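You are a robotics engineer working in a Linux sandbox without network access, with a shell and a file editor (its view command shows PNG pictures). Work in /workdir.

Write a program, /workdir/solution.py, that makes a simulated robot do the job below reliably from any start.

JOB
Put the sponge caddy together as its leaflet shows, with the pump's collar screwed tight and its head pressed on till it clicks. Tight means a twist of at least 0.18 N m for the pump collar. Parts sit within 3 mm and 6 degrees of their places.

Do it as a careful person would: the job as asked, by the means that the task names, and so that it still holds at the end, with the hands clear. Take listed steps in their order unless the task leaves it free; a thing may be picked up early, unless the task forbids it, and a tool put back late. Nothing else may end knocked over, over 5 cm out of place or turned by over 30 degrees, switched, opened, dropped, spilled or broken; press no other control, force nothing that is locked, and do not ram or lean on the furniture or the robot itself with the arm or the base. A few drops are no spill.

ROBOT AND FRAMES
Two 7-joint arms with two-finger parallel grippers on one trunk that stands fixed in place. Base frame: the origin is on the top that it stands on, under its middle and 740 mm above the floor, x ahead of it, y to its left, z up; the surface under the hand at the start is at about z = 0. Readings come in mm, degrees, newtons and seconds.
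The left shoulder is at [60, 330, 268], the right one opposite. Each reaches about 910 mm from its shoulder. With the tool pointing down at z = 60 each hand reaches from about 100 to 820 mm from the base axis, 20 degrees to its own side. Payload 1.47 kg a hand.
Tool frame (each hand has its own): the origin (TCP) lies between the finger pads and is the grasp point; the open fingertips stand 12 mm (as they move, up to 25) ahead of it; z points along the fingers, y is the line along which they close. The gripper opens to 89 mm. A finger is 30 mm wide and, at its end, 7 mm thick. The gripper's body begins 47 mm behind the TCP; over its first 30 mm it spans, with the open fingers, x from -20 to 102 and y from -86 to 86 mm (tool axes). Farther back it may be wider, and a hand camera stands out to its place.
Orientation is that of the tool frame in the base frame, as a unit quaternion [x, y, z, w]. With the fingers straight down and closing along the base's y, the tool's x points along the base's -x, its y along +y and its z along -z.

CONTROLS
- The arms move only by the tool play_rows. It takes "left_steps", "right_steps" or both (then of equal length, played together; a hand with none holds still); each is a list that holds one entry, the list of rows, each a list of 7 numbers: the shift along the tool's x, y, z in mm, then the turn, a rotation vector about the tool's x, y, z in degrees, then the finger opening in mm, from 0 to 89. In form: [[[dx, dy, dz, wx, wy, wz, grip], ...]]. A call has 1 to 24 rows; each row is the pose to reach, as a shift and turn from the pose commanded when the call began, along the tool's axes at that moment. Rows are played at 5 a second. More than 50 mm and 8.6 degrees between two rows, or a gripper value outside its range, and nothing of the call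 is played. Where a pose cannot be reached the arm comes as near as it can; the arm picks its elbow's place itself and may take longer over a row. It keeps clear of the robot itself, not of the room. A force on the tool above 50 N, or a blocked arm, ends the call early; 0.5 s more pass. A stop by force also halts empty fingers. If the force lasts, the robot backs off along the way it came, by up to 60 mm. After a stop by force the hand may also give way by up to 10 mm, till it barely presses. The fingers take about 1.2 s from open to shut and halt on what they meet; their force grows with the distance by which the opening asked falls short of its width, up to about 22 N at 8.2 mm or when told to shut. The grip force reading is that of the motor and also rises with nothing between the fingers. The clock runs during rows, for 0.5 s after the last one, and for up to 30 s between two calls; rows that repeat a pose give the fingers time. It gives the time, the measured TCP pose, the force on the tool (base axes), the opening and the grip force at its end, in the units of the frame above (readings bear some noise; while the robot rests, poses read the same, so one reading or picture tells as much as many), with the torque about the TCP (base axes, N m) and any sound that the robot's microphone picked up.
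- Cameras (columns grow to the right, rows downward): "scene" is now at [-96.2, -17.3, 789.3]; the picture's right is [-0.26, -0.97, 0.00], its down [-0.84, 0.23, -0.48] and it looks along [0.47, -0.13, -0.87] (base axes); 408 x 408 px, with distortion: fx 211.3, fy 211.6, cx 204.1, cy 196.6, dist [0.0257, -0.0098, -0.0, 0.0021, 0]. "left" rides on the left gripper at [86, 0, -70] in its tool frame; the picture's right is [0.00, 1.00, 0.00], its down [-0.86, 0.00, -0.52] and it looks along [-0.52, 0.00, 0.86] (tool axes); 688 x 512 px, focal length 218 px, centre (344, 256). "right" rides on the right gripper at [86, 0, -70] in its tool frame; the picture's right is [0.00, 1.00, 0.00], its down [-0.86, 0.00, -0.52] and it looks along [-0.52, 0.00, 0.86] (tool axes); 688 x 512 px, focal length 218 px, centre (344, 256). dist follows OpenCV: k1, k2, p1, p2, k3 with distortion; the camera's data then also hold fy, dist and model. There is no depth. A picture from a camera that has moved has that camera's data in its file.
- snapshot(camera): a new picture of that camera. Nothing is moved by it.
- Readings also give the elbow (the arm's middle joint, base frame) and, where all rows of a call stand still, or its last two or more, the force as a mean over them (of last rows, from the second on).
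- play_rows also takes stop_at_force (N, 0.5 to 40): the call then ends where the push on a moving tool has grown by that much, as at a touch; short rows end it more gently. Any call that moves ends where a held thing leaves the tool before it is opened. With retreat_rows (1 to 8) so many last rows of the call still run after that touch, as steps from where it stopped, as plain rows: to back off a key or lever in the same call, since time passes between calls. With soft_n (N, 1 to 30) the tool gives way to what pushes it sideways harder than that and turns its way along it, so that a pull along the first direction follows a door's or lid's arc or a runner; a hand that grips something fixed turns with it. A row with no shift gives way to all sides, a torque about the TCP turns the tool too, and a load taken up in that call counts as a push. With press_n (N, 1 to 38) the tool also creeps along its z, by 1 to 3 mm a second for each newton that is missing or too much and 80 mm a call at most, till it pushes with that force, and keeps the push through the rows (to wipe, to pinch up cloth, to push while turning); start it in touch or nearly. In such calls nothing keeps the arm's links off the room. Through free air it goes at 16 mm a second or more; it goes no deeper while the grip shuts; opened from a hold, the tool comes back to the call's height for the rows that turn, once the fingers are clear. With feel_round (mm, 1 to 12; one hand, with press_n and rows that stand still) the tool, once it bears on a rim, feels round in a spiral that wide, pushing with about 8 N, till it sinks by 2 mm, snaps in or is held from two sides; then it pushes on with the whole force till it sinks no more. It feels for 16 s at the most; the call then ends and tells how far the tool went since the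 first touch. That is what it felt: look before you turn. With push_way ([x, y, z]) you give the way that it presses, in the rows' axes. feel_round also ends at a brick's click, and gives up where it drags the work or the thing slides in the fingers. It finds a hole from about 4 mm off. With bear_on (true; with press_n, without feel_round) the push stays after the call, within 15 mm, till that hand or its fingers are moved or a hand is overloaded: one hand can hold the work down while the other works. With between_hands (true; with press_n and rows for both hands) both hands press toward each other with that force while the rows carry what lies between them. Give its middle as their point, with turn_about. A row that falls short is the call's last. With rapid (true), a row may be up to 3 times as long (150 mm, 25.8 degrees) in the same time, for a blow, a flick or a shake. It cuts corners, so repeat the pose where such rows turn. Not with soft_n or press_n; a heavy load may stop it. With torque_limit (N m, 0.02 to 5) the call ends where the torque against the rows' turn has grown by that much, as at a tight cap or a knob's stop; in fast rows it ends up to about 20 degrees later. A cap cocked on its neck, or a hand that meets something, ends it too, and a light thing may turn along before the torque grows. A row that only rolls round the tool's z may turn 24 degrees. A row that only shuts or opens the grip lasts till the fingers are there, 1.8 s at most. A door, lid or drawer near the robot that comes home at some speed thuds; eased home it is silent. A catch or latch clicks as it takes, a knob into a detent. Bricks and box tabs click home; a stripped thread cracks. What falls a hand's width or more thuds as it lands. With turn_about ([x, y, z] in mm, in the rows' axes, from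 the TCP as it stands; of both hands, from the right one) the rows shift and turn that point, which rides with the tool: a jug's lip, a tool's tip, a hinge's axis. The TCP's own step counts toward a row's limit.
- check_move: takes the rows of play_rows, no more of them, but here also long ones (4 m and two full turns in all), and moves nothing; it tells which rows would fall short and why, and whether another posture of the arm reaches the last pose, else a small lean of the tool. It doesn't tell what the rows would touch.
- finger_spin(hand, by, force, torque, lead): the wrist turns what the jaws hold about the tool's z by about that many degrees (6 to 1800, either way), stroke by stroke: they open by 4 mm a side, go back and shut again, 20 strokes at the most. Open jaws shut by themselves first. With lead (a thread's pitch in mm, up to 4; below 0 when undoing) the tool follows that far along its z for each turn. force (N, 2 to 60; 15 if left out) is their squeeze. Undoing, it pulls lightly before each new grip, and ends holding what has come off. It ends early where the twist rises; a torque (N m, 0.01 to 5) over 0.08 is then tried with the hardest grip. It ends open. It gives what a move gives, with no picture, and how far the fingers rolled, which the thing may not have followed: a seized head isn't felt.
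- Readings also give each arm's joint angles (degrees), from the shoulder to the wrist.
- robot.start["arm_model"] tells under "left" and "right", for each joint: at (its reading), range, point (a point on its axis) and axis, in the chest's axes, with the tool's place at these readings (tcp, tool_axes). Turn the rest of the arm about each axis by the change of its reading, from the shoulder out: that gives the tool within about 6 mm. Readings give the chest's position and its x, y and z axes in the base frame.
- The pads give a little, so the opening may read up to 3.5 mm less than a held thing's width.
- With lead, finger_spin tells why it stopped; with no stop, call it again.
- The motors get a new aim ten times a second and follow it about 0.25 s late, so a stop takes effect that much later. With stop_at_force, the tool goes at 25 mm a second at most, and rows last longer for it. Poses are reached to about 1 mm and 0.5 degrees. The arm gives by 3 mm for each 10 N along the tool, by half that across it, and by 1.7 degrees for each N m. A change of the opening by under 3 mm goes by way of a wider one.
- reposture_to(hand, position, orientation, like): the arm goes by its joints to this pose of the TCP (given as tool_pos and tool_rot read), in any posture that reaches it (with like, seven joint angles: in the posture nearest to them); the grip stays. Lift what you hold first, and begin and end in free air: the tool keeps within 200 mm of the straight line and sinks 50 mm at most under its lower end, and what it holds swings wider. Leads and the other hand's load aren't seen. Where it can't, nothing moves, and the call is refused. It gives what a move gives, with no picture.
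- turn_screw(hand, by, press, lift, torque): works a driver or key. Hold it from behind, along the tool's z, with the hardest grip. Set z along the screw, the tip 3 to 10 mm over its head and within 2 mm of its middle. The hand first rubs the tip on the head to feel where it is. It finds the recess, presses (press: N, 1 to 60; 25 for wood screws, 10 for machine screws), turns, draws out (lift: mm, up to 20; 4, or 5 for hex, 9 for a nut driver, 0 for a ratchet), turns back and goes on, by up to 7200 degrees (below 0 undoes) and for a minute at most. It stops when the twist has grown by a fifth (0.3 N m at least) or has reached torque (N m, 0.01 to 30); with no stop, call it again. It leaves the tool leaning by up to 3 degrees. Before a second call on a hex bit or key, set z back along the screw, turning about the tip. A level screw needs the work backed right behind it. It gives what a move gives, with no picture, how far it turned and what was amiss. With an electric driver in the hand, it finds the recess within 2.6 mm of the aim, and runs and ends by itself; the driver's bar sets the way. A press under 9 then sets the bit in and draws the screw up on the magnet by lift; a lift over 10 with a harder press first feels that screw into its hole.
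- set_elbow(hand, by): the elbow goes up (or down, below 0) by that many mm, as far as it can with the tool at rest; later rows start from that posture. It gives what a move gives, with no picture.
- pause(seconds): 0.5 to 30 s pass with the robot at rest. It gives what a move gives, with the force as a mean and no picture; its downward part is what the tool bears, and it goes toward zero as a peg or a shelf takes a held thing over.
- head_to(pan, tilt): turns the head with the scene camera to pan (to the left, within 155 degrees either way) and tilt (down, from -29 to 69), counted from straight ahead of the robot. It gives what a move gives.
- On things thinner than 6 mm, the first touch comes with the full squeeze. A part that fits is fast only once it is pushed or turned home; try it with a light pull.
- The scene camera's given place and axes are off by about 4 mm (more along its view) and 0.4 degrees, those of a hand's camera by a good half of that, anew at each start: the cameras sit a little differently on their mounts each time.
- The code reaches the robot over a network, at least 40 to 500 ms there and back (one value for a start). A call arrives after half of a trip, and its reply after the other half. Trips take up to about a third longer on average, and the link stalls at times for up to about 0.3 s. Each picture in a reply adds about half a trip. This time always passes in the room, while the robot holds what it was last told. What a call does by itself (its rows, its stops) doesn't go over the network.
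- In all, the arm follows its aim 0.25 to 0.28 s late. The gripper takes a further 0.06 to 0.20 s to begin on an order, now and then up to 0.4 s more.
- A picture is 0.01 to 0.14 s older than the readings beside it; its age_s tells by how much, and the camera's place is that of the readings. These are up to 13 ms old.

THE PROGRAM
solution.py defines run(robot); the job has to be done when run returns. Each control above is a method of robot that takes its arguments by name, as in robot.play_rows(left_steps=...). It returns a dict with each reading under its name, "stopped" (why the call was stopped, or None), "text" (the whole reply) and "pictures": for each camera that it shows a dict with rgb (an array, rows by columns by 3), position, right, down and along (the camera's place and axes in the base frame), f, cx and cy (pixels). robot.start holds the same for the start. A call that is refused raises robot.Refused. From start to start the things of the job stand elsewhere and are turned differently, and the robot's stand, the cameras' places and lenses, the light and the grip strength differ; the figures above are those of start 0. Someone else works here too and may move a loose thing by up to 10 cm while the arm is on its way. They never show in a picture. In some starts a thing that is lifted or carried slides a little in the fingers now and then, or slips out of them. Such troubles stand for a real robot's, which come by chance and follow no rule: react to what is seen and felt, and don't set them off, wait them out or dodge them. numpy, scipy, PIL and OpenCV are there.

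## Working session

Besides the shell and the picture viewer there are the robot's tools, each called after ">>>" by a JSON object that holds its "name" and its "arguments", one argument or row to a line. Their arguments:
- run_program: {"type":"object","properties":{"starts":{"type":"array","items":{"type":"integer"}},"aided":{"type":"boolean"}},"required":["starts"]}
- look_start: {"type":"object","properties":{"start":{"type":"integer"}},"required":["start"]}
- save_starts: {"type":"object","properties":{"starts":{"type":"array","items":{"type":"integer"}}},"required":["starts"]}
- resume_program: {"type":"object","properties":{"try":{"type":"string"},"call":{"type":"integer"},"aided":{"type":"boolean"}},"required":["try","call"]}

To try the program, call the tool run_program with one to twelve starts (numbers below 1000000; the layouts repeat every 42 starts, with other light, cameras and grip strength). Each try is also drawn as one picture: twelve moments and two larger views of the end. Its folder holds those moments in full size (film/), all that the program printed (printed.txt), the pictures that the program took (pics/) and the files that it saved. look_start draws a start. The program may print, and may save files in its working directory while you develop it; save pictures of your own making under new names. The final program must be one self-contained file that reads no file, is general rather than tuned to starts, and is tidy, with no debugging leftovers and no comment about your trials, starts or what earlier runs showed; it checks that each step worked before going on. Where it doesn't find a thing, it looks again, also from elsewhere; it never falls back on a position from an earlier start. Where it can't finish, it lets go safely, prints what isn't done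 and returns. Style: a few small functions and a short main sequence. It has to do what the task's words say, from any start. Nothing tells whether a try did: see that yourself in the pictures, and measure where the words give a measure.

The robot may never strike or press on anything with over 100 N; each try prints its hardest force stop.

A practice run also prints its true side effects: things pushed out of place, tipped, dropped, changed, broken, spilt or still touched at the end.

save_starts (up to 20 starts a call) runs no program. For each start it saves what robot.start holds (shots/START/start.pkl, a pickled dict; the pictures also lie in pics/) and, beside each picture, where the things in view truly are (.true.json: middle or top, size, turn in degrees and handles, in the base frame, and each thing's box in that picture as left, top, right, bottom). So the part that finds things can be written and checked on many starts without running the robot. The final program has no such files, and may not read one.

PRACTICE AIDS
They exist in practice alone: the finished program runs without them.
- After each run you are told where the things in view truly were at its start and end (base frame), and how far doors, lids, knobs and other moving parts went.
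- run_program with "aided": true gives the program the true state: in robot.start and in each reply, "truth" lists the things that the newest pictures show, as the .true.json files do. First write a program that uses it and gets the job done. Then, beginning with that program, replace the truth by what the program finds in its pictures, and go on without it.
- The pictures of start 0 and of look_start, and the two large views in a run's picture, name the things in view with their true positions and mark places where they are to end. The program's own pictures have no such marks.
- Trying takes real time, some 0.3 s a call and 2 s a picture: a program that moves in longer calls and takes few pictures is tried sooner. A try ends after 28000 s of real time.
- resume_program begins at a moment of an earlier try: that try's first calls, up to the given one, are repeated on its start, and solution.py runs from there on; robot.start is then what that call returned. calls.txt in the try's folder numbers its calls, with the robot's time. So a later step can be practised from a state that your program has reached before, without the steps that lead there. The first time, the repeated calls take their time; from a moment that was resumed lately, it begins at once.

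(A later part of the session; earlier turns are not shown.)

View /workdir/runs/037_start111/film.png

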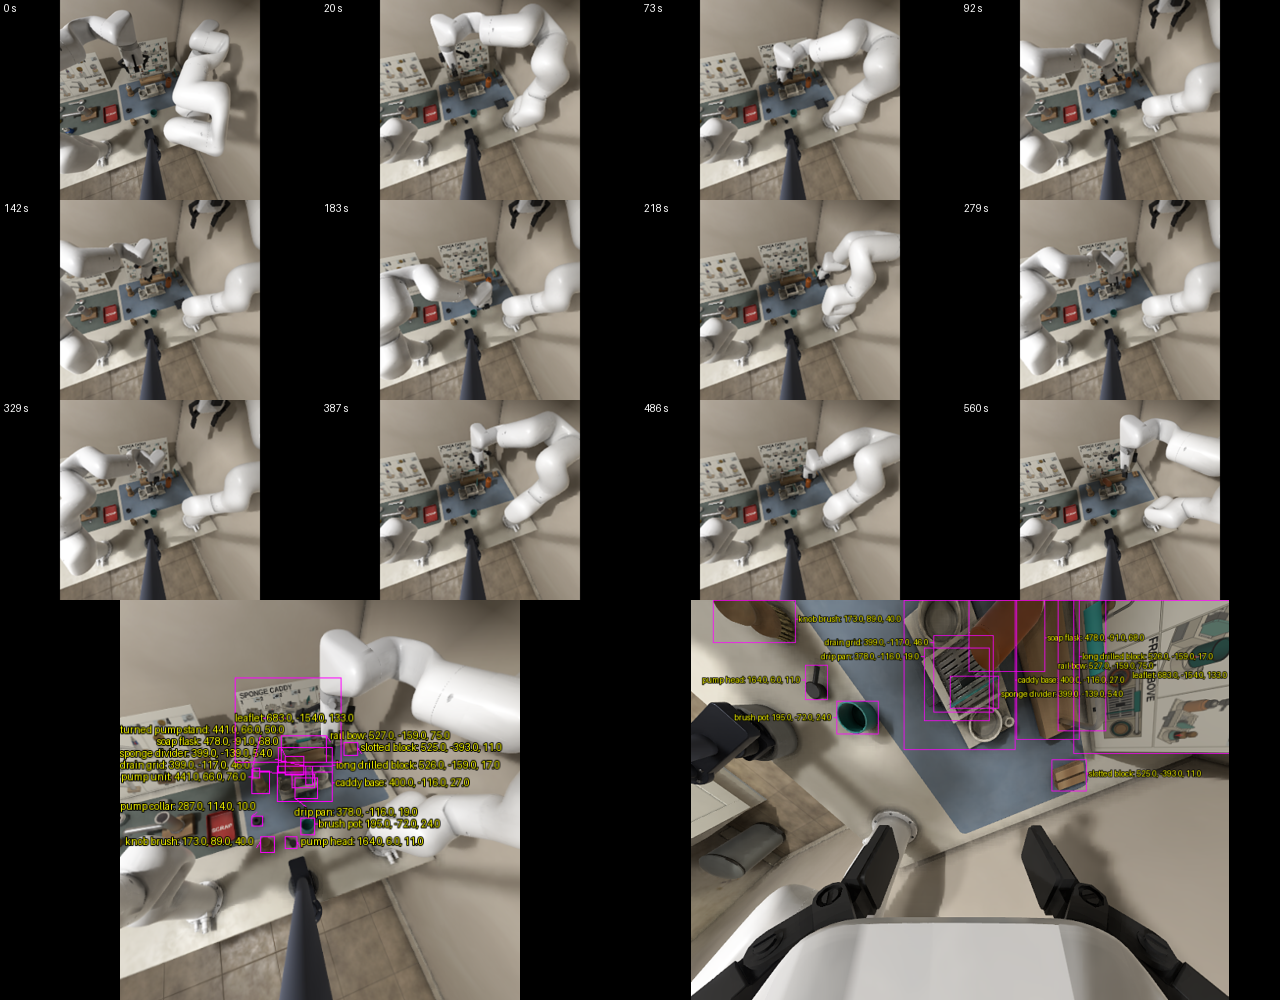

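```bash
cd /workdir/dev; wc -l s*.py
```

```text
   144 s0_head.py
   271 s1_shapes.py
   302 s2_vision.py
   174 s3_arm.py
   240 s4_scene.py
   226 s5_plan.py
   210 s6_cell.py
   370 s7_job.py
   188 s8_main.py
  2125 total
```

```bash
cd /workdir/dev; cat s0_head.py s1_shapes.py s3_arm.py
```

```text
"""Puts the sponge caddy together in the order of its leaflet.

The hand cameras find the parts by matching edge and colour models. Every move is checked against a
height map of the table before it is made. Each part is looked at again before it is gripped, in the
fingers, and in its place. Lengths are in mm and angles in degrees; a pose is a 4 x 4 matrix.
"""
from copy import copy
from dataclasses import dataclass, replace
from functools import cache, cached_property, partial
from itertools import product

import cv2
import numpy as np
from scipy import ndimage
from scipy.spatial.transform import Rotation

X, Y, Z = (1, 0, 0), (0, 1, 0), (0, 0, 1)
UP = np.array(Z, float)
NOWHERE = np.zeros((0, 3))
CHANCE = np.random.default_rng(0)


class Failed(Exception):
    """A step did not work."""


class Refused(Failed):
    """The robot did not take a call."""


class Missing(Failed):
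    """A thing has to be looked for."""

    def __init__(self, thing, why):
        super().__init__(f"the {thing.name} {why}")
        thing.lost = True


# ---------------------------------------------------------------- poses

def pose(xyz=(0, 0, 0), yaw=0.0, rot=None):
    """One pose, or many if the arguments are arrays."""
    rot = spin(UP, yaw) if rot is None else rot
    out = np.zeros(np.broadcast_shapes(np.shape(xyz)[:-1], np.shape(rot)[:-2]) + (4, 4))
    out[..., :3, :3], out[..., :3, 3], out[..., 3, 3] = rot, xyz, 1
    return out


def spin(axis, angle):
    """The rotation about a unit axis, for one angle or an array of them."""
    k = np.cross(np.eye(3), axis)
    a = np.radians(angle)[..., None, None]
    return np.eye(3) + np.sin(a) * k + (1 - np.cos(a)) * (k @ k)


def rotation(vector):
    vector = np.asarray(vector, float)
    return Rotation.from_rotvec(vector.reshape(-1, 3), degrees=True).as_matrix().reshape(vector.shape + (3,))


def rotvec(matrix):
    return Rotation.from_matrix(matrix).as_rotvec(degrees=True)


def tidy(matrix):
    """The rotation nearest to a matrix with rounded entries."""
    return Rotation.from_matrix(matrix).as_matrix()


def aligning(goal, way):
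    """The least rotation that turns one direction into the goal."""
    return Rotation.align_vectors([goal], [way])[0].as_matrix()


def inv(frame):
    return np.linalg.inv(frame)


def apply(frame, points):
    return np.atleast_2d(points) @ np.swapaxes(frame[..., :3, :3], -1, -2) + frame[..., None, :3, 3]


def shifted(frame, by):
    return pose(by) @ frame


def nudged(frame, steps, basis):
    """The frame shifted and turned by steps (..., 6) along and about the axes of the pose basis."""
    return basis @ pose(steps[..., :3], rot=rotation(steps[..., 3:])) @ inv(basis) @ frame


def apart(first, second):
    """The distance and the angle between two poses."""
    return norm(first[:3, 3] - second[:3, 3]), norm(rotvec(first[:3, :3].T @ second[:3, :3]))


def between(first, second, share):
    turn = rotation(share * rotvec(first[:3, :3].T @ second[:3, :3]))
    return pose(first[:3, 3] + share * (second - first)[:3, 3], rot=first[:3, :3] @ turn)


def downward(yaw, tilt=0.0):
    """The tool pointing down with its camera toward yaw, then its fingers tilted toward the camera's side."""
    return spin(UP, yaw) @ np.diag([1.0, -1, -1]) @ spin((0, 1, 0), tilt)


def yaw_of(frame):
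    return np.degrees(np.arctan2(frame[..., 1, 0] - frame[..., 0, 1], frame[..., 0, 0] + frame[..., 1, 1]))


def wrap(angle, period=360):
    return (angle + period / 2) % period - period / 2


def norm(vectors):
    return np.linalg.norm(vectors, axis=-1)


def unit(vectors):
    return vectors / np.maximum(norm(vectors), 1e-9)[..., None]


def lattice(*axes):
    return np.stack(np.meshgrid(*axes, indexing="ij"), -1).reshape(-1, len(axes)).astype(float)


def span(reach, step):
    count = int(round(reach / step))
    return step * np.arange(-count, count + 1)


def divide(low, high, step):
    count = max(1, int(round((high - low) / step)))
    return low + (np.arange(count) + 0.5) * (high - low) / count


def thinned(points, step):
    """The first point in each cube of this size."""
    return points[np.unique(np.floor(points / step) @ (1e8, 1e4, 1), return_index=True)[1]]


def some(points, count):
    """So many of the points, evenly picked."""
    return points[((np.arange(count) + 0.5) * len(points) / count).astype(int)]


# ---------------------------------------------------------------- shapes

@dataclass
class Box:
    x: tuple
    y: tuple
    z: tuple

    def corners(self):
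        return lattice(self.x, self.y, self.z)

    def holds(self, points):
        low, high = np.transpose([self.x, self.y, self.z])
        return np.all((points > low) & (points < high), -1)

    def skin(self, step):
        limits = [self.x, self.y, self.z]
        points = lattice(*[np.linspace(low, high, int(np.ceil((high - low) / step)) + 1) for low, high in limits])
        return points[~self.holds(points)]

    def creases(self, step):
        limits = [self.x, self.y, self.z]
        for axis, way in enumerate(np.eye(3)):
            along = divide(*limits[axis], step)
            for corner in lattice(*[(0,) if k == axis else limits[k] for k in range(3)]):
                yield corner + along[:, None] * way, np.tile(way, (len(along), 1))

    def contours(self, eye, step):
        return ()


class Turned:
    """A turned body: an outline of (radius, height) pairs round the z axis of its frame."""

    def __init__(self, outline, frame=np.eye(4)):
        self.outline, self.frame = np.array(outline, float), frame

    def corners(self):
        radius, heights = self.outline[:, 0].max(), self.outline[:, 1]
        return apply(self.frame, lattice((-radius, radius), (-radius, radius), (heights.min(), heights.max())))

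    def holds(self, points):
        local = apply(inv(self.frame), points)
        radius, height = np.hypot(local[..., 0], local[..., 1]), local[..., 2]
        inside = np.zeros(radius.shape, bool)
        for (r0, z0), (r1, z1) in zip(self.outline, np.roll(self.outline, -1, 0)):
            if z0 != z1:
                inside ^= ((z0 > height) != (z1 > height)) & (radius < r0 + (height - z0) * (r1 - r0) / (z1 - z0))
        return inside

    def creases(self, step):
        ways = unit(np.roll(self.outline, -1, 0) - self.outline)
        for (radius, height), bend in zip(self.outline, np.sum(ways * np.roll(ways, 1, 0), 1)):
            if radius > 0 and bend < 0.8:
                a = divide(0, 2 * np.pi, min(step / radius, 0.4))
                ring = np.column_stack([radius * np.cos(a), radius * np.sin(a), np.full(len(a), height)])
                yield apply(self.frame, ring), unit(np.cross(UP, ring)) @ self.frame[:3, :3].T

    def contours(self, eye, step):
        """Where the sight lines from the eye graze the outside."""
        eye = apply(inv(self.frame), eye)[0]
        for start, end in zip(self.outline, self.outline[1:]):
            way = unit(end - start)
            if way[1] > 0.1:
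                radius, height = (start + divide(0, norm(end - start), step)[:, None] * way).T
                cos = (start[0] + way[0] / way[1] * (eye[2] - start[1])) / max(np.hypot(*eye[:2]), 1e-6)
                for side in (-1, 1) if abs(cos) < 0.97 else ():
                    a = np.arctan2(eye[1], eye[0]) + side * np.arccos(cos)
                    out = np.array([np.cos(a), np.sin(a), 0])
                    yield (apply(self.frame, radius[:, None] * out + height[:, None] * UP),
                           np.tile(self.frame[:3, :3] @ (way[0] * out + way[1] * UP), (len(radius), 1)))


def joined(pieces):
    pieces = list(pieces) or [(NOWHERE, NOWHERE)]
    return np.vstack([piece[0] for piece in pieces]), np.vstack([piece[1] for piece in pieces])


def rod(start, end, radius):
    way = np.subtract(end, start, dtype=float)
    return Turned([(0, 0), (radius, 0), (radius, norm(way)), (0, norm(way))], pose(start, rot=aligning(way, UP)))


def tube(x, y, inner, outer, z):
    return Turned([(inner, z[0]), (outer, z[0]), (outer, z[1]), (inner, z[1])], pose((x, y, 0)))


class Shape:
    """A rigid thing made of solids. It looks the same after a turn by period about z (0: after any).

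    Its first paint is the one at the point mark. When it has fallen over, one of the directions lies is up.
    Let go at the angle leans, it settles upright."""

    def __init__(self, paints, solids, period=360, mark=None, lies=(), leans=0):
        self.paints, self.solids, self.period = tuple(paints.split()), solids, period
        self.lies, self.leans = lies, leans
        corners = np.vstack([solid.corners() for solid in solids])
        self.low, self.high = corners.min(0), corners.max(0)
        self.middle, self.size = (self.low + self.high) / 2, self.high - self.low
        self.mark = self.middle if mark is None else np.array(mark, float)
        self.step = np.clip(self.size.max() / 30, 2, 4)
        self.sketched = {}

    def twin(self, frame, like):
        """Of the poses that look the same as this one, the one nearest to like."""
        turn = yaw_of(inv(frame) @ like)
        return frame @ pose(yaw=turn - wrap(turn, self.period) if self.period else turn)

    def twins(self, frame):
        """Poses that look the same as this one; of a round thing on its side, one has a level y axis."""
        first = np.degrees(np.arctan2(frame[2, 1], frame[2, 0])) if not self.period and frame[2, 2] < 0.99 else 0
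        return frame @ pose(yaw=first + np.arange(0, 360, self.period or 15))

    def holds(self, points):
        return np.any([solid.holds(points) for solid in self.solids], 0)

    @cached_property
    def cells(self):
        """Which cubic millimetres are filled, with an empty border."""
        cells = np.zeros(np.ceil(self.size).astype(int) + 2, bool)
        for solid in self.solids:
            corners = solid.corners() - self.low + 1
            block = tuple(slice(int(a), int(np.ceil(b))) for a, b in zip(corners.min(0), corners.max(0)))
            cells[block] |= solid.holds(np.moveaxis(np.mgrid[block], 0, -1) + self.low - 0.499)
        return cells

    @cached_property
    def core(self):
        return ndimage.minimum_filter(self.cells, 3)

    @cached_property
    def filling(self):
        return np.argwhere(self.cells) + self.low - 0.5

    @cached_property
    def skin(self):
        return thinned(np.argwhere(self.cells & ~self.core) + self.low - 0.5, 1.4)

    @cached_property
    def hull(self):
        """A few points that stand for the whole thing when it is checked against obstacles."""
        return thinned(np.vstack([self.creases[0], self.skin]), np.clip(self.size.max() / 12, 6, 12))

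    @cached_property
    def creases(self):
        """Points on the sharp edges and the edges' directions there."""
        points, ways = joined(crease for solid in self.solids for crease in solid.creases(self.step))
        first = np.where(np.abs(ways[:, 2:]) > 0.9, (1.0, 0, 0), unit(np.cross(ways, UP)))
        second = np.cross(ways, first)
        around = np.radians(np.arange(15, 360, 30))
        filled = sum(self.holds(points + 0.3 * (np.cos(a) * first + np.sin(a) * second)) * 1 for a in around)
        sharp = (filled > 0) & (filled < 12) & (filled != 6)
        return points[sharp], ways[sharp]

    def lying(self, up):
        """The pose on a table with this direction up."""
        return pose((0, 0, -min(np.vstack([self.creases[0], self.skin]) @ unit(np.array(up)))), rot=aligning(UP, up))

    @cached_property
    def rests(self):
        """The poses in which the thing can be on a table, upright first."""
        return [np.eye(4)] + [self.lying(up) for up in self.lies]

    @cached_property
    def leanings(self):
        ups = spin(UP, np.arange(0, self.period or 1, 90)) @ spin(Y, self.leans) @ UP
        return [self.lying(up) for up in ups if self.leans]

    def edges(self, eye):
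        """The edge points that can be seen from the eye (in the shape's frame), and their directions."""
        points, ways = joined([self.creases, *(line for solid in self.solids for line in solid.contours(eye, self.step))])
        seen = ~self.hides(points, eye)
        return points[seen], ways[seen]

    def hides(self, points, eye):
        """Whether the shape lies between each point and the eye."""
        ways = unit(eye - points) + 1e-9
        cuts = np.sort([(self.low - points) / ways, (self.high - points) / ways], 0)
        near, far = np.maximum(cuts[0].max(1), 0.5), np.minimum(cuts[1].min(1), norm(eye - points))
        hidden = near < far
        if hidden.any():
            along = np.linspace(near[hidden], far[hidden], int((far - near).max()) + 2).T
            samples = points[hidden, None] + along[..., None] * ways[hidden, None]
            index = tuple(np.moveaxis((samples - self.low + 1).astype(int), -1, 0))
            deep = self.core[index].any(1)
            unsure = self.cells[index] & ~deep[:, None]
            unsure[unsure] = self.holds(samples[unsure])
            hidden[hidden] = deep | unsure.any(1)
        return hidden

    def sketch(self, direction):
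        """How it looks from one of DIRECTIONS: points on edges, a step along them, inside and just outside."""
        if direction not in self.sketched:
            eye = self.middle + 300 * DIRECTIONS[direction]
            points, ways = self.edges(eye)
            aside = 4 * unit(np.cross(ways, eye - points))
            beside = np.vstack([points + aside, points - aside])
            outside = beside[~self.hides(2 * beside - eye, eye)]
            self.sketched[direction] = np.vstack([some(points, EDGES), some(points + ways, EDGES),
                                                  some(self.filling, PATCHES), some(outside, PATCHES)], dtype="f4")
        return self.sketched[direction]


EDGES, PATCHES = 64, 28
SIDE, TOP = (1, 0, 0), (0, 0, -1)
DIRECTIONS = unit(Box((-1, 1), (-1, 1), (-1, 1)).skin(0.4))

BASE = Shape("cream", [
    Box((-113.6, 113.6), (-50.1, 51), (2.3, 7.6)),
    *[Box(x, (-50.1, 50.1), (7.6, 54)) for x in ((-48.9, -43.2), (43.2, 48.9))],
    *[Box(x, (-50.1, 36), (7.6, 26.5)) for x in ((-43.2, -39.1), (39.1, 43.2))],
    *[Box(x, y, (low, 54)) for x in ((-43.2, 19.3), (24.7, 43.2)) for y, low in (((36, 50.1), 7.6), ((-50.1, -36), 26.1))],
    Box((19.3, 24.7), (41.3, 50.1), (7.6, 54)), Box((19.3, 24.7), (-50.1, -41.3), (26.1, 54)),
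    Box((19.3, 24.7), (36, 41.3), (7.6, 30)), Box((19.3, 24.7), (-41.3, -36), (26.1, 30)),
    *[Turned([(26.9, 7.6), (31, 7.6), (31, 35.8), (28.5, 35.8), (26.9, 34.3)], pose((x, 0, 0))) for x in (-81.5, 81.5)],
    *[tube(x, 40.6, 4.8, 8.5, (7.6, 36)) for x in (-98, 98)]])
PAN = Shape("slate", [
    Box((-38.1, 38.1), (-28.7, 55), (0.7, 3.2)), Box((-35.1, 35.1), (52.7, 55), (3.2, 12.7)),
    *[Box(x, (-28.7, 55), (3.2, 12.7)) for x in ((-38.1, -35.1), (35.1, 38.1))], Box((-37.5, 37.5), (55, 56.5), (2.4, 10.9)),
    Box((-43.8, 43.8), (-32.6, -28.7), (0.7, 20.8)), Box((-6.7, 6.7), (-56, -32.6), (1.2, 18.8))],
    mark=(0, 12, 8), lies=[(0, -0.09, -1)], leans=60)
GRID = Shape("steel slate", [Box((-42, 42), (-35, 35), (0, 3.7)), Box((-5.2, 5.2), (-11, 11), (3.7, 31.9))], 180,
             mark=(0, 0, 3), lies=[(0, -0.78, -0.63), (0.62, 0, -0.78)], leans=55)
DIVIDER = Shape("teal", [Box((-2, 2), (-40, 40), (0, 50))], 180, lies=[SIDE])
FLASK = Shape("amber", [Turned([(0, 0), (24.5, 0), (26, 1.5), (26, 85.5), (22, 91.5), (13.5, 96.5), (13.5, 111.8),
                                (10.2, 111.8), (10.2, 90), (0, 90)])], 0, lies=[SIDE])
PUMP = Shape("white", [Turned([(0, 0), (2.5, 0), (2.5, 59), (4, 59), (7.9, 63), (7.9, 90), (13, 90), (13, 92.4), (7.9, 92.4),
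                               (7.9, 109.4), (3.9, 109.4), (3.9, 131.7), (0, 131.7)])], 0,
             mark=(0, 0, 90), lies=[(1, 0, 0.11)])
COLLAR = Shape("black", [Turned([(14.4, 0), (17.5, 0), (17.5, 17.6), (16.8, 19), (8.5, 19), (8.5, 16.5), (14.4, 16.5)])], 0,
               lies=[SIDE, TOP], leans=30)
HEAD = Shape("black", [Turned([(3.9, 0), (11.4, 0), (11.4, 13.5), (13.2, 13.5), (13.2, 19.8), (0, 21), (0, 12), (3.9, 12)]),
                       rod((12, 0, 17), (40, 0, 17), 3.4)], mark=(0, 0, 12),
             lies=[(-0.25, 0.96, 0.16), (-0.25, -0.96, 0.16), TOP], leans=20)
POT = Shape("teal", [Turned([(0, 0), (25.9, 0), (25.9, 47.8), (22.8, 47.8), (22.8, 4), (0, 4)])], 0, lies=[SIDE, TOP])
BRUSH = Shape("wood bristle", [Turned([(0, 0), (19.6, 0), (19, 25.5), (20.4, 25.5), (20.4, 36), (11, 44), (10.6, 50),
                                       (12.8, 56), (15.9, 61), (15.9, 73), (14.6, 76), (12, 78.2), (7, 79.6), (0, 80)])],
              0, lies=[(1, 0, -0.07)])
RAIL = Shape("teal steel", [*[rod((x, 0, 0), (x, 0, 120), 4) for x in (-98, 98)],
                            *[rod((x * 98, 0, 120), (x * 83, 0, 135), 4) for x in (-1, 1)],
                            rod((-83, 0, 135), (83, 0, 135), 4), rod((-30, 0, 135), (30, 0, 135), 7)], 180,
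             mark=(0, 0, 135), lies=[(0, 1, 0.02)])
RAIL_BLOCK = Shape("wood", [Box((-120, 120), (-30, 30), (0, 34))], 180)
DIVIDER_BLOCK = Shape("wood", [Box((-24, 24), (-30, 30), (0, 22))], 180)
PUMP_STAND = Shape("wood", [Turned([(0, 0), (30, 0), (30, 8), (19.5, 10), (19.5, 100), (9, 100), (9, 8), (0, 8)])], 0)
LEAFLET = Shape("white", [Box((-210, 210), (-2, 2), (0, 302))], lies=[(0, -0.49, 0.87)])
TRAY = Shape("red", [Box((-68, 68), (-50, 50), (0, 22))], 180)


def fingertip(opening):
    """How far the fingertips stand ahead of the grasp point."""
    return np.sqrt(55 ** 2 - (opening / 2 - 8.5) ** 2) - 29.7


def hand_boxes(opening):
    """The fingers, and the rest of the hand, as boxes in the tool frame."""
    half, tip = opening / 2, fingertip(opening)

    def pair(x, y, z):
        return [Box(x, y, z), Box(x, (-y[1], -y[0]), z)]

    return (pair((-15, 15), (half, half + 7), (tip - 39, tip))
            + pair((-10, 10), (half + 7, half + 13), (tip - 40, tip - 9))
            + pair((-16, 16), (half + 2, half + 24), (tip - 58, tip - 39)),
            pair((-16, 16), (max(half - 12, 0), half + 42), (-90, tip - 56))
            + [Box((-22, 22), (-45, 45), (-77, -47)), Box((-40, 40), (-55, 55), (-130, -62))])


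CAMERA_BOX = Box((40, 116), (-23, 23), (-115, -55))


# ---------------------------------------------------------------- arms

# Balls that cover the links: a joint, then twice a joint's axis and how far to go along it.
LINKS = np.array([(1, 1, 85, 2, 0), (1, 1, 85, 2, 80), (1, 1, 70, 2, 150), (1, 1, 0, 2, 220), (3, 3, 25, 4, 0),
                  (3, 3, -22, 4, 0), (3, 3, -68, 4, 0), (3, 3, -68, 4, 60), (5, 3, -68, 4, -230), (5, 3, 0, 4, -230),
                  (5, 3, 0, 4, -170), (5, 5, -20, 4, -115), (5, 5, -35, 4, -60), (5, 5, -40, 4, 0), (5, 5, 20, 4, 0),
                  (6, 5, 0, 6, -100), (6, 5, 0, 6, -50), (6, 5, 0, 6, 0)])
UPPER_ARM = 4
# Where the search for a posture starts: the elbow's swing and the first two wrist angles.
STANCES = np.array([(0, 0, 60), (35, 0, 60), (-35, 0, 60), (70, 0, 60), (-70, 0, 60), (0, 110, 90), (0, -110, 90)])
FOLDED = np.array([(side * swing, -side * 160, -25) for swing in (55, 70, 85, 100) for side in (1, -1)])  # near the shoulder


class Chain:
    """The joints of one arm. Postures are arrays (..., 7) of joint angles."""

    def __init__(self, start, hand):
        model = start["arm_model"][hand]
        chest = pose(start["chest position"], rot=tidy(np.transpose(start["chest axes"])))
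        self.points, self.axes = apply(chest, model["point"]), unit(model["axis"] @ chest[:3, :3].T)
        self.tool = chest @ pose(model["tcp"], rot=tidy(np.transpose(model["tool_axes"])))
        self.zero, self.limits = np.array(model["at"]), np.transpose(model["range"])
        self.shoulder, self.sense = self.points[1], np.sign(self.axes[0, 2])

    def forward(self, postures):
        """Each joint's point and axis, and the tool's pose."""
        turn, shift = np.eye(3), np.zeros(postures.shape[:-1] + (3,))
        points, axes = [], []
        for point, axis, angle in zip(self.points, self.axes, np.moveaxis(postures - self.zero, -1, 0)):
            points.append(turn @ point + shift)
            turn = turn @ spin(axis, angle)
            axes.append(turn @ axis)
            shift = points[-1] - turn @ point
        return np.stack(points, -2), np.stack(axes, -2), pose(shift, rot=turn) @ self.tool

    def balls(self, postures):
        """The middles of the balls that cover the links, and the tool's pose."""
        points, axes, tool = self.forward(postures)
        joint, first, first_by, second, second_by = LINKS.T
        return points[..., joint, :] + self.sense * (axes[..., first, :] * first_by[:, None]
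                                                     + axes[..., second, :] * second_by[:, None]), tool

    def approach(self, postures, goals, rounds=8, free=np.ones(7)):
        """The postures moved to the goals with the least motion of the free joints, and which got there."""
        for _ in range(rounds):
            points, axes, tool = self.forward(postures)
            turn = goals[:, :3, :3] @ np.swapaxes(tool[:, :3, :3], 1, 2)
            error = np.hstack([(goals - tool)[:, :3, 3] / 500, np.radians(rotvec(turn))])
            slopes = np.concatenate([np.cross(axes, tool[:, None, :3, 3] - points) / 500, axes], 2) * free[:, None]
            damped = np.swapaxes(slopes, 1, 2) @ slopes + 1e-4 * np.eye(6)
            step = np.degrees(slopes @ np.linalg.solve(damped, error[..., None]))[..., 0]
            postures = postures + step * np.minimum(1, 20 / np.abs(step).max(1, keepdims=True).clip(1e-9))
        return postures, norm(error) < 0.002

    def solve(self, goals, stances):
        """A posture for each goal in its stance, and which got there."""
        reach = goals[:, :3, 3] - 200 * goals[:, :3, 2] - self.shoulder
        postures = np.tile([0.0, 0, 0, 120, 0, 0, 0], (len(goals), 1))
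        postures[:, [2, 4, 5]] = stances
        postures[:, 0] = self.sense * np.degrees(np.arctan2(reach[:, 1], reach[:, 0])) - stances[:, 0]
        postures[:, 6] = self.sense * yaw_of(inv(self.forward(postures)[2]) @ goals)
        postures, there = self.approach(postures, goals, 16, np.arange(7) != 2)
        return wrap(postures), there

    def strain(self, postures):
        """How awkward the postures are; without end at or past a joint's limit or with the arm stretched out."""
        slack = np.minimum(postures - self.limits[0], self.limits[1] - postures)
        slack[..., 3] = np.minimum(slack[..., 3] + 3, postures[..., 3] - 25)
        strain = np.abs(postures) @ (0, 0, 1 / 50, 0, 1 / 80, 0, 1 / 600) + 8 / slack.min(-1).clip(1)
        strain += 4 * ((np.abs(postures[..., 0]) > 115) & (postures[..., 1] > 45))  # reaching round behind the mast
        return np.where(slack.min(-1) > 7, strain, np.inf)


class Arm:
    """One arm, its newest readings, what it holds (load), with which grip (hold), and postures it found no route to."""

    def __init__(self, robot, name):
        self.robot, self.name, self.chain = robot, name, Chain(robot.start, name)
        self.load, self.hold, self.opening, self.parked, self.heard, self.dead_ends = None, None, 89.0, False, "", []
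        self.note(robot.start)
        self.camera = Camera(robot.start["pictures"][name], self.tool)

    def note(self, reply):
        def reading(key):
            return np.array(reply[f"{self.name}_{key}"])

        self.tool = self.aim = pose(reading("tool_pos"), rot=Rotation.from_quat(reading("tool_rot")).as_matrix())
        self.posture, self.width = reading("joint angles"), float(reading("gripper_width"))
        self.force, self.torque = reading("contact_force"), reading("wrist_torque")
        self.stopped, self.heard = reply["stopped"], self.heard + str(reply.get("heard", ""))
        self.said = {k: v for k, v in reply.items() if not k.startswith(("left_", "right_", "chest", "head", "time_s", "text", "pictures", "truth", "arm_m"))}  # dbg

    def call(self, control, **arguments):
        before, width = self.tool, self.width
        self.parked = False
        try:
            self.note(getattr(self.robot, control)(**arguments))
        except self.robot.Refused as refusal:
            raise Refused(f"the {self.name} arm refused a move: {refusal}") from None
        if self.load:
            self.load.carry(self.tool @ inv(before))
            if self.width < width / 2 or "left the tool" in str(self.stopped):
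                dropped, self.load = self.load, None
                self.grip(width + 10)
                raise Missing(dropped, "slipped out of the fingers")

    def play(self, path, **options):
        """Plays the tool poses as rows; tells whether they ran to their end.

        Rows count from the commanded pose. It cannot be read, so aim estimates it from rows and readings."""
        for first in range(0, len(path), 24):
            part = path[first:first + 24]
            local = inv(self.aim) @ part
            rows = np.column_stack([local[:, :3, 3], rotvec(local[:, :3, :3]), np.full(len(local), self.opening)])
            self.call("play_rows", **{f"{self.name}_steps": [rows.round(3).tolist()]}, **options)
            if self.stopped:
                return False
            if np.all(np.less(apart(self.tool, part[-1]), (2, 1))):
                self.aim = between(part[-1], self.tool, 0.3)
        return True

    def glide(self, *goals, step=30.0, hold=2, **options):
        """Moves along straight lines through the goals; tells whether nothing stopped it."""
        path = [self.aim]
        for goal in goals:
            distance, angle = apart(path[-1], goal)
            path += list(between(path[-1], goal, np.linspace(0, 1, int(max(distance / step, angle / 8)) + 2)[1:, None]))
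        return self.play(np.array(path[1:] + path[-1:] * hold), **options)

    def move(self, *goals, **options):
        """A glide that has to get there."""
        if not self.glide(*goals, **options) or apart(self.tool, goals[-1])[0] > 6:
            raise Failed(f"the {self.name} hand did not get where it should: {self.stopped or 'out of reach'}")

    def ease(self):
        """Gives way to what presses on the tool."""
        for _ in range(4):
            if norm(self.force) > 3.5:
                self.glide(shifted(self.aim, 0.4 * (self.force - 2 * unit(self.force))))

    def reposture(self, posture):
        """Goes to a posture with all joints turning evenly; false if the robot refuses."""
        goal = self.chain.forward(posture)[2]
        try:
            self.call("reposture_to", hand=self.name, position=goal[:3, 3].tolist(), like=posture.tolist(),
                      orientation=Rotation.from_matrix(goal[:3, :3]).as_quat().tolist())
        except Refused as refusal:
            print("   refused", self.posture.round(), posture.round(), str(refusal)[30:])  # dbg
            return False
        if self.stopped:
            raise Failed(f"the {self.name} arm was stopped: {self.stopped}")
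        return True

    def swing(self, posture):
        """Goes to a posture, in stages if the robot refuses to do it in one, and the last bit by rows if need be."""
        for _ in range(12):
            rest = posture - self.posture
            if np.abs(rest).max() < 2 or self.reposture(posture):
                return
            if np.abs(rest).max() < 12:
                return self.move(self.chain.forward(posture)[2])
            if not any(self.reposture(self.posture + share * rest) for share in (0.5, 0.7, 0.35, 0.2, 0.1)):
                break
        raise Failed(f"the {self.name} arm finds no way to its next posture")

    def grip(self, opening):
        if self.opening != min(opening, 89):
            self.opening = float(min(opening, 89))
            self.play(self.aim[None])

    def picture(self):
        return View(self.robot.snapshot(camera=self.name)["pictures"][self.name], self.camera, self.width)
```

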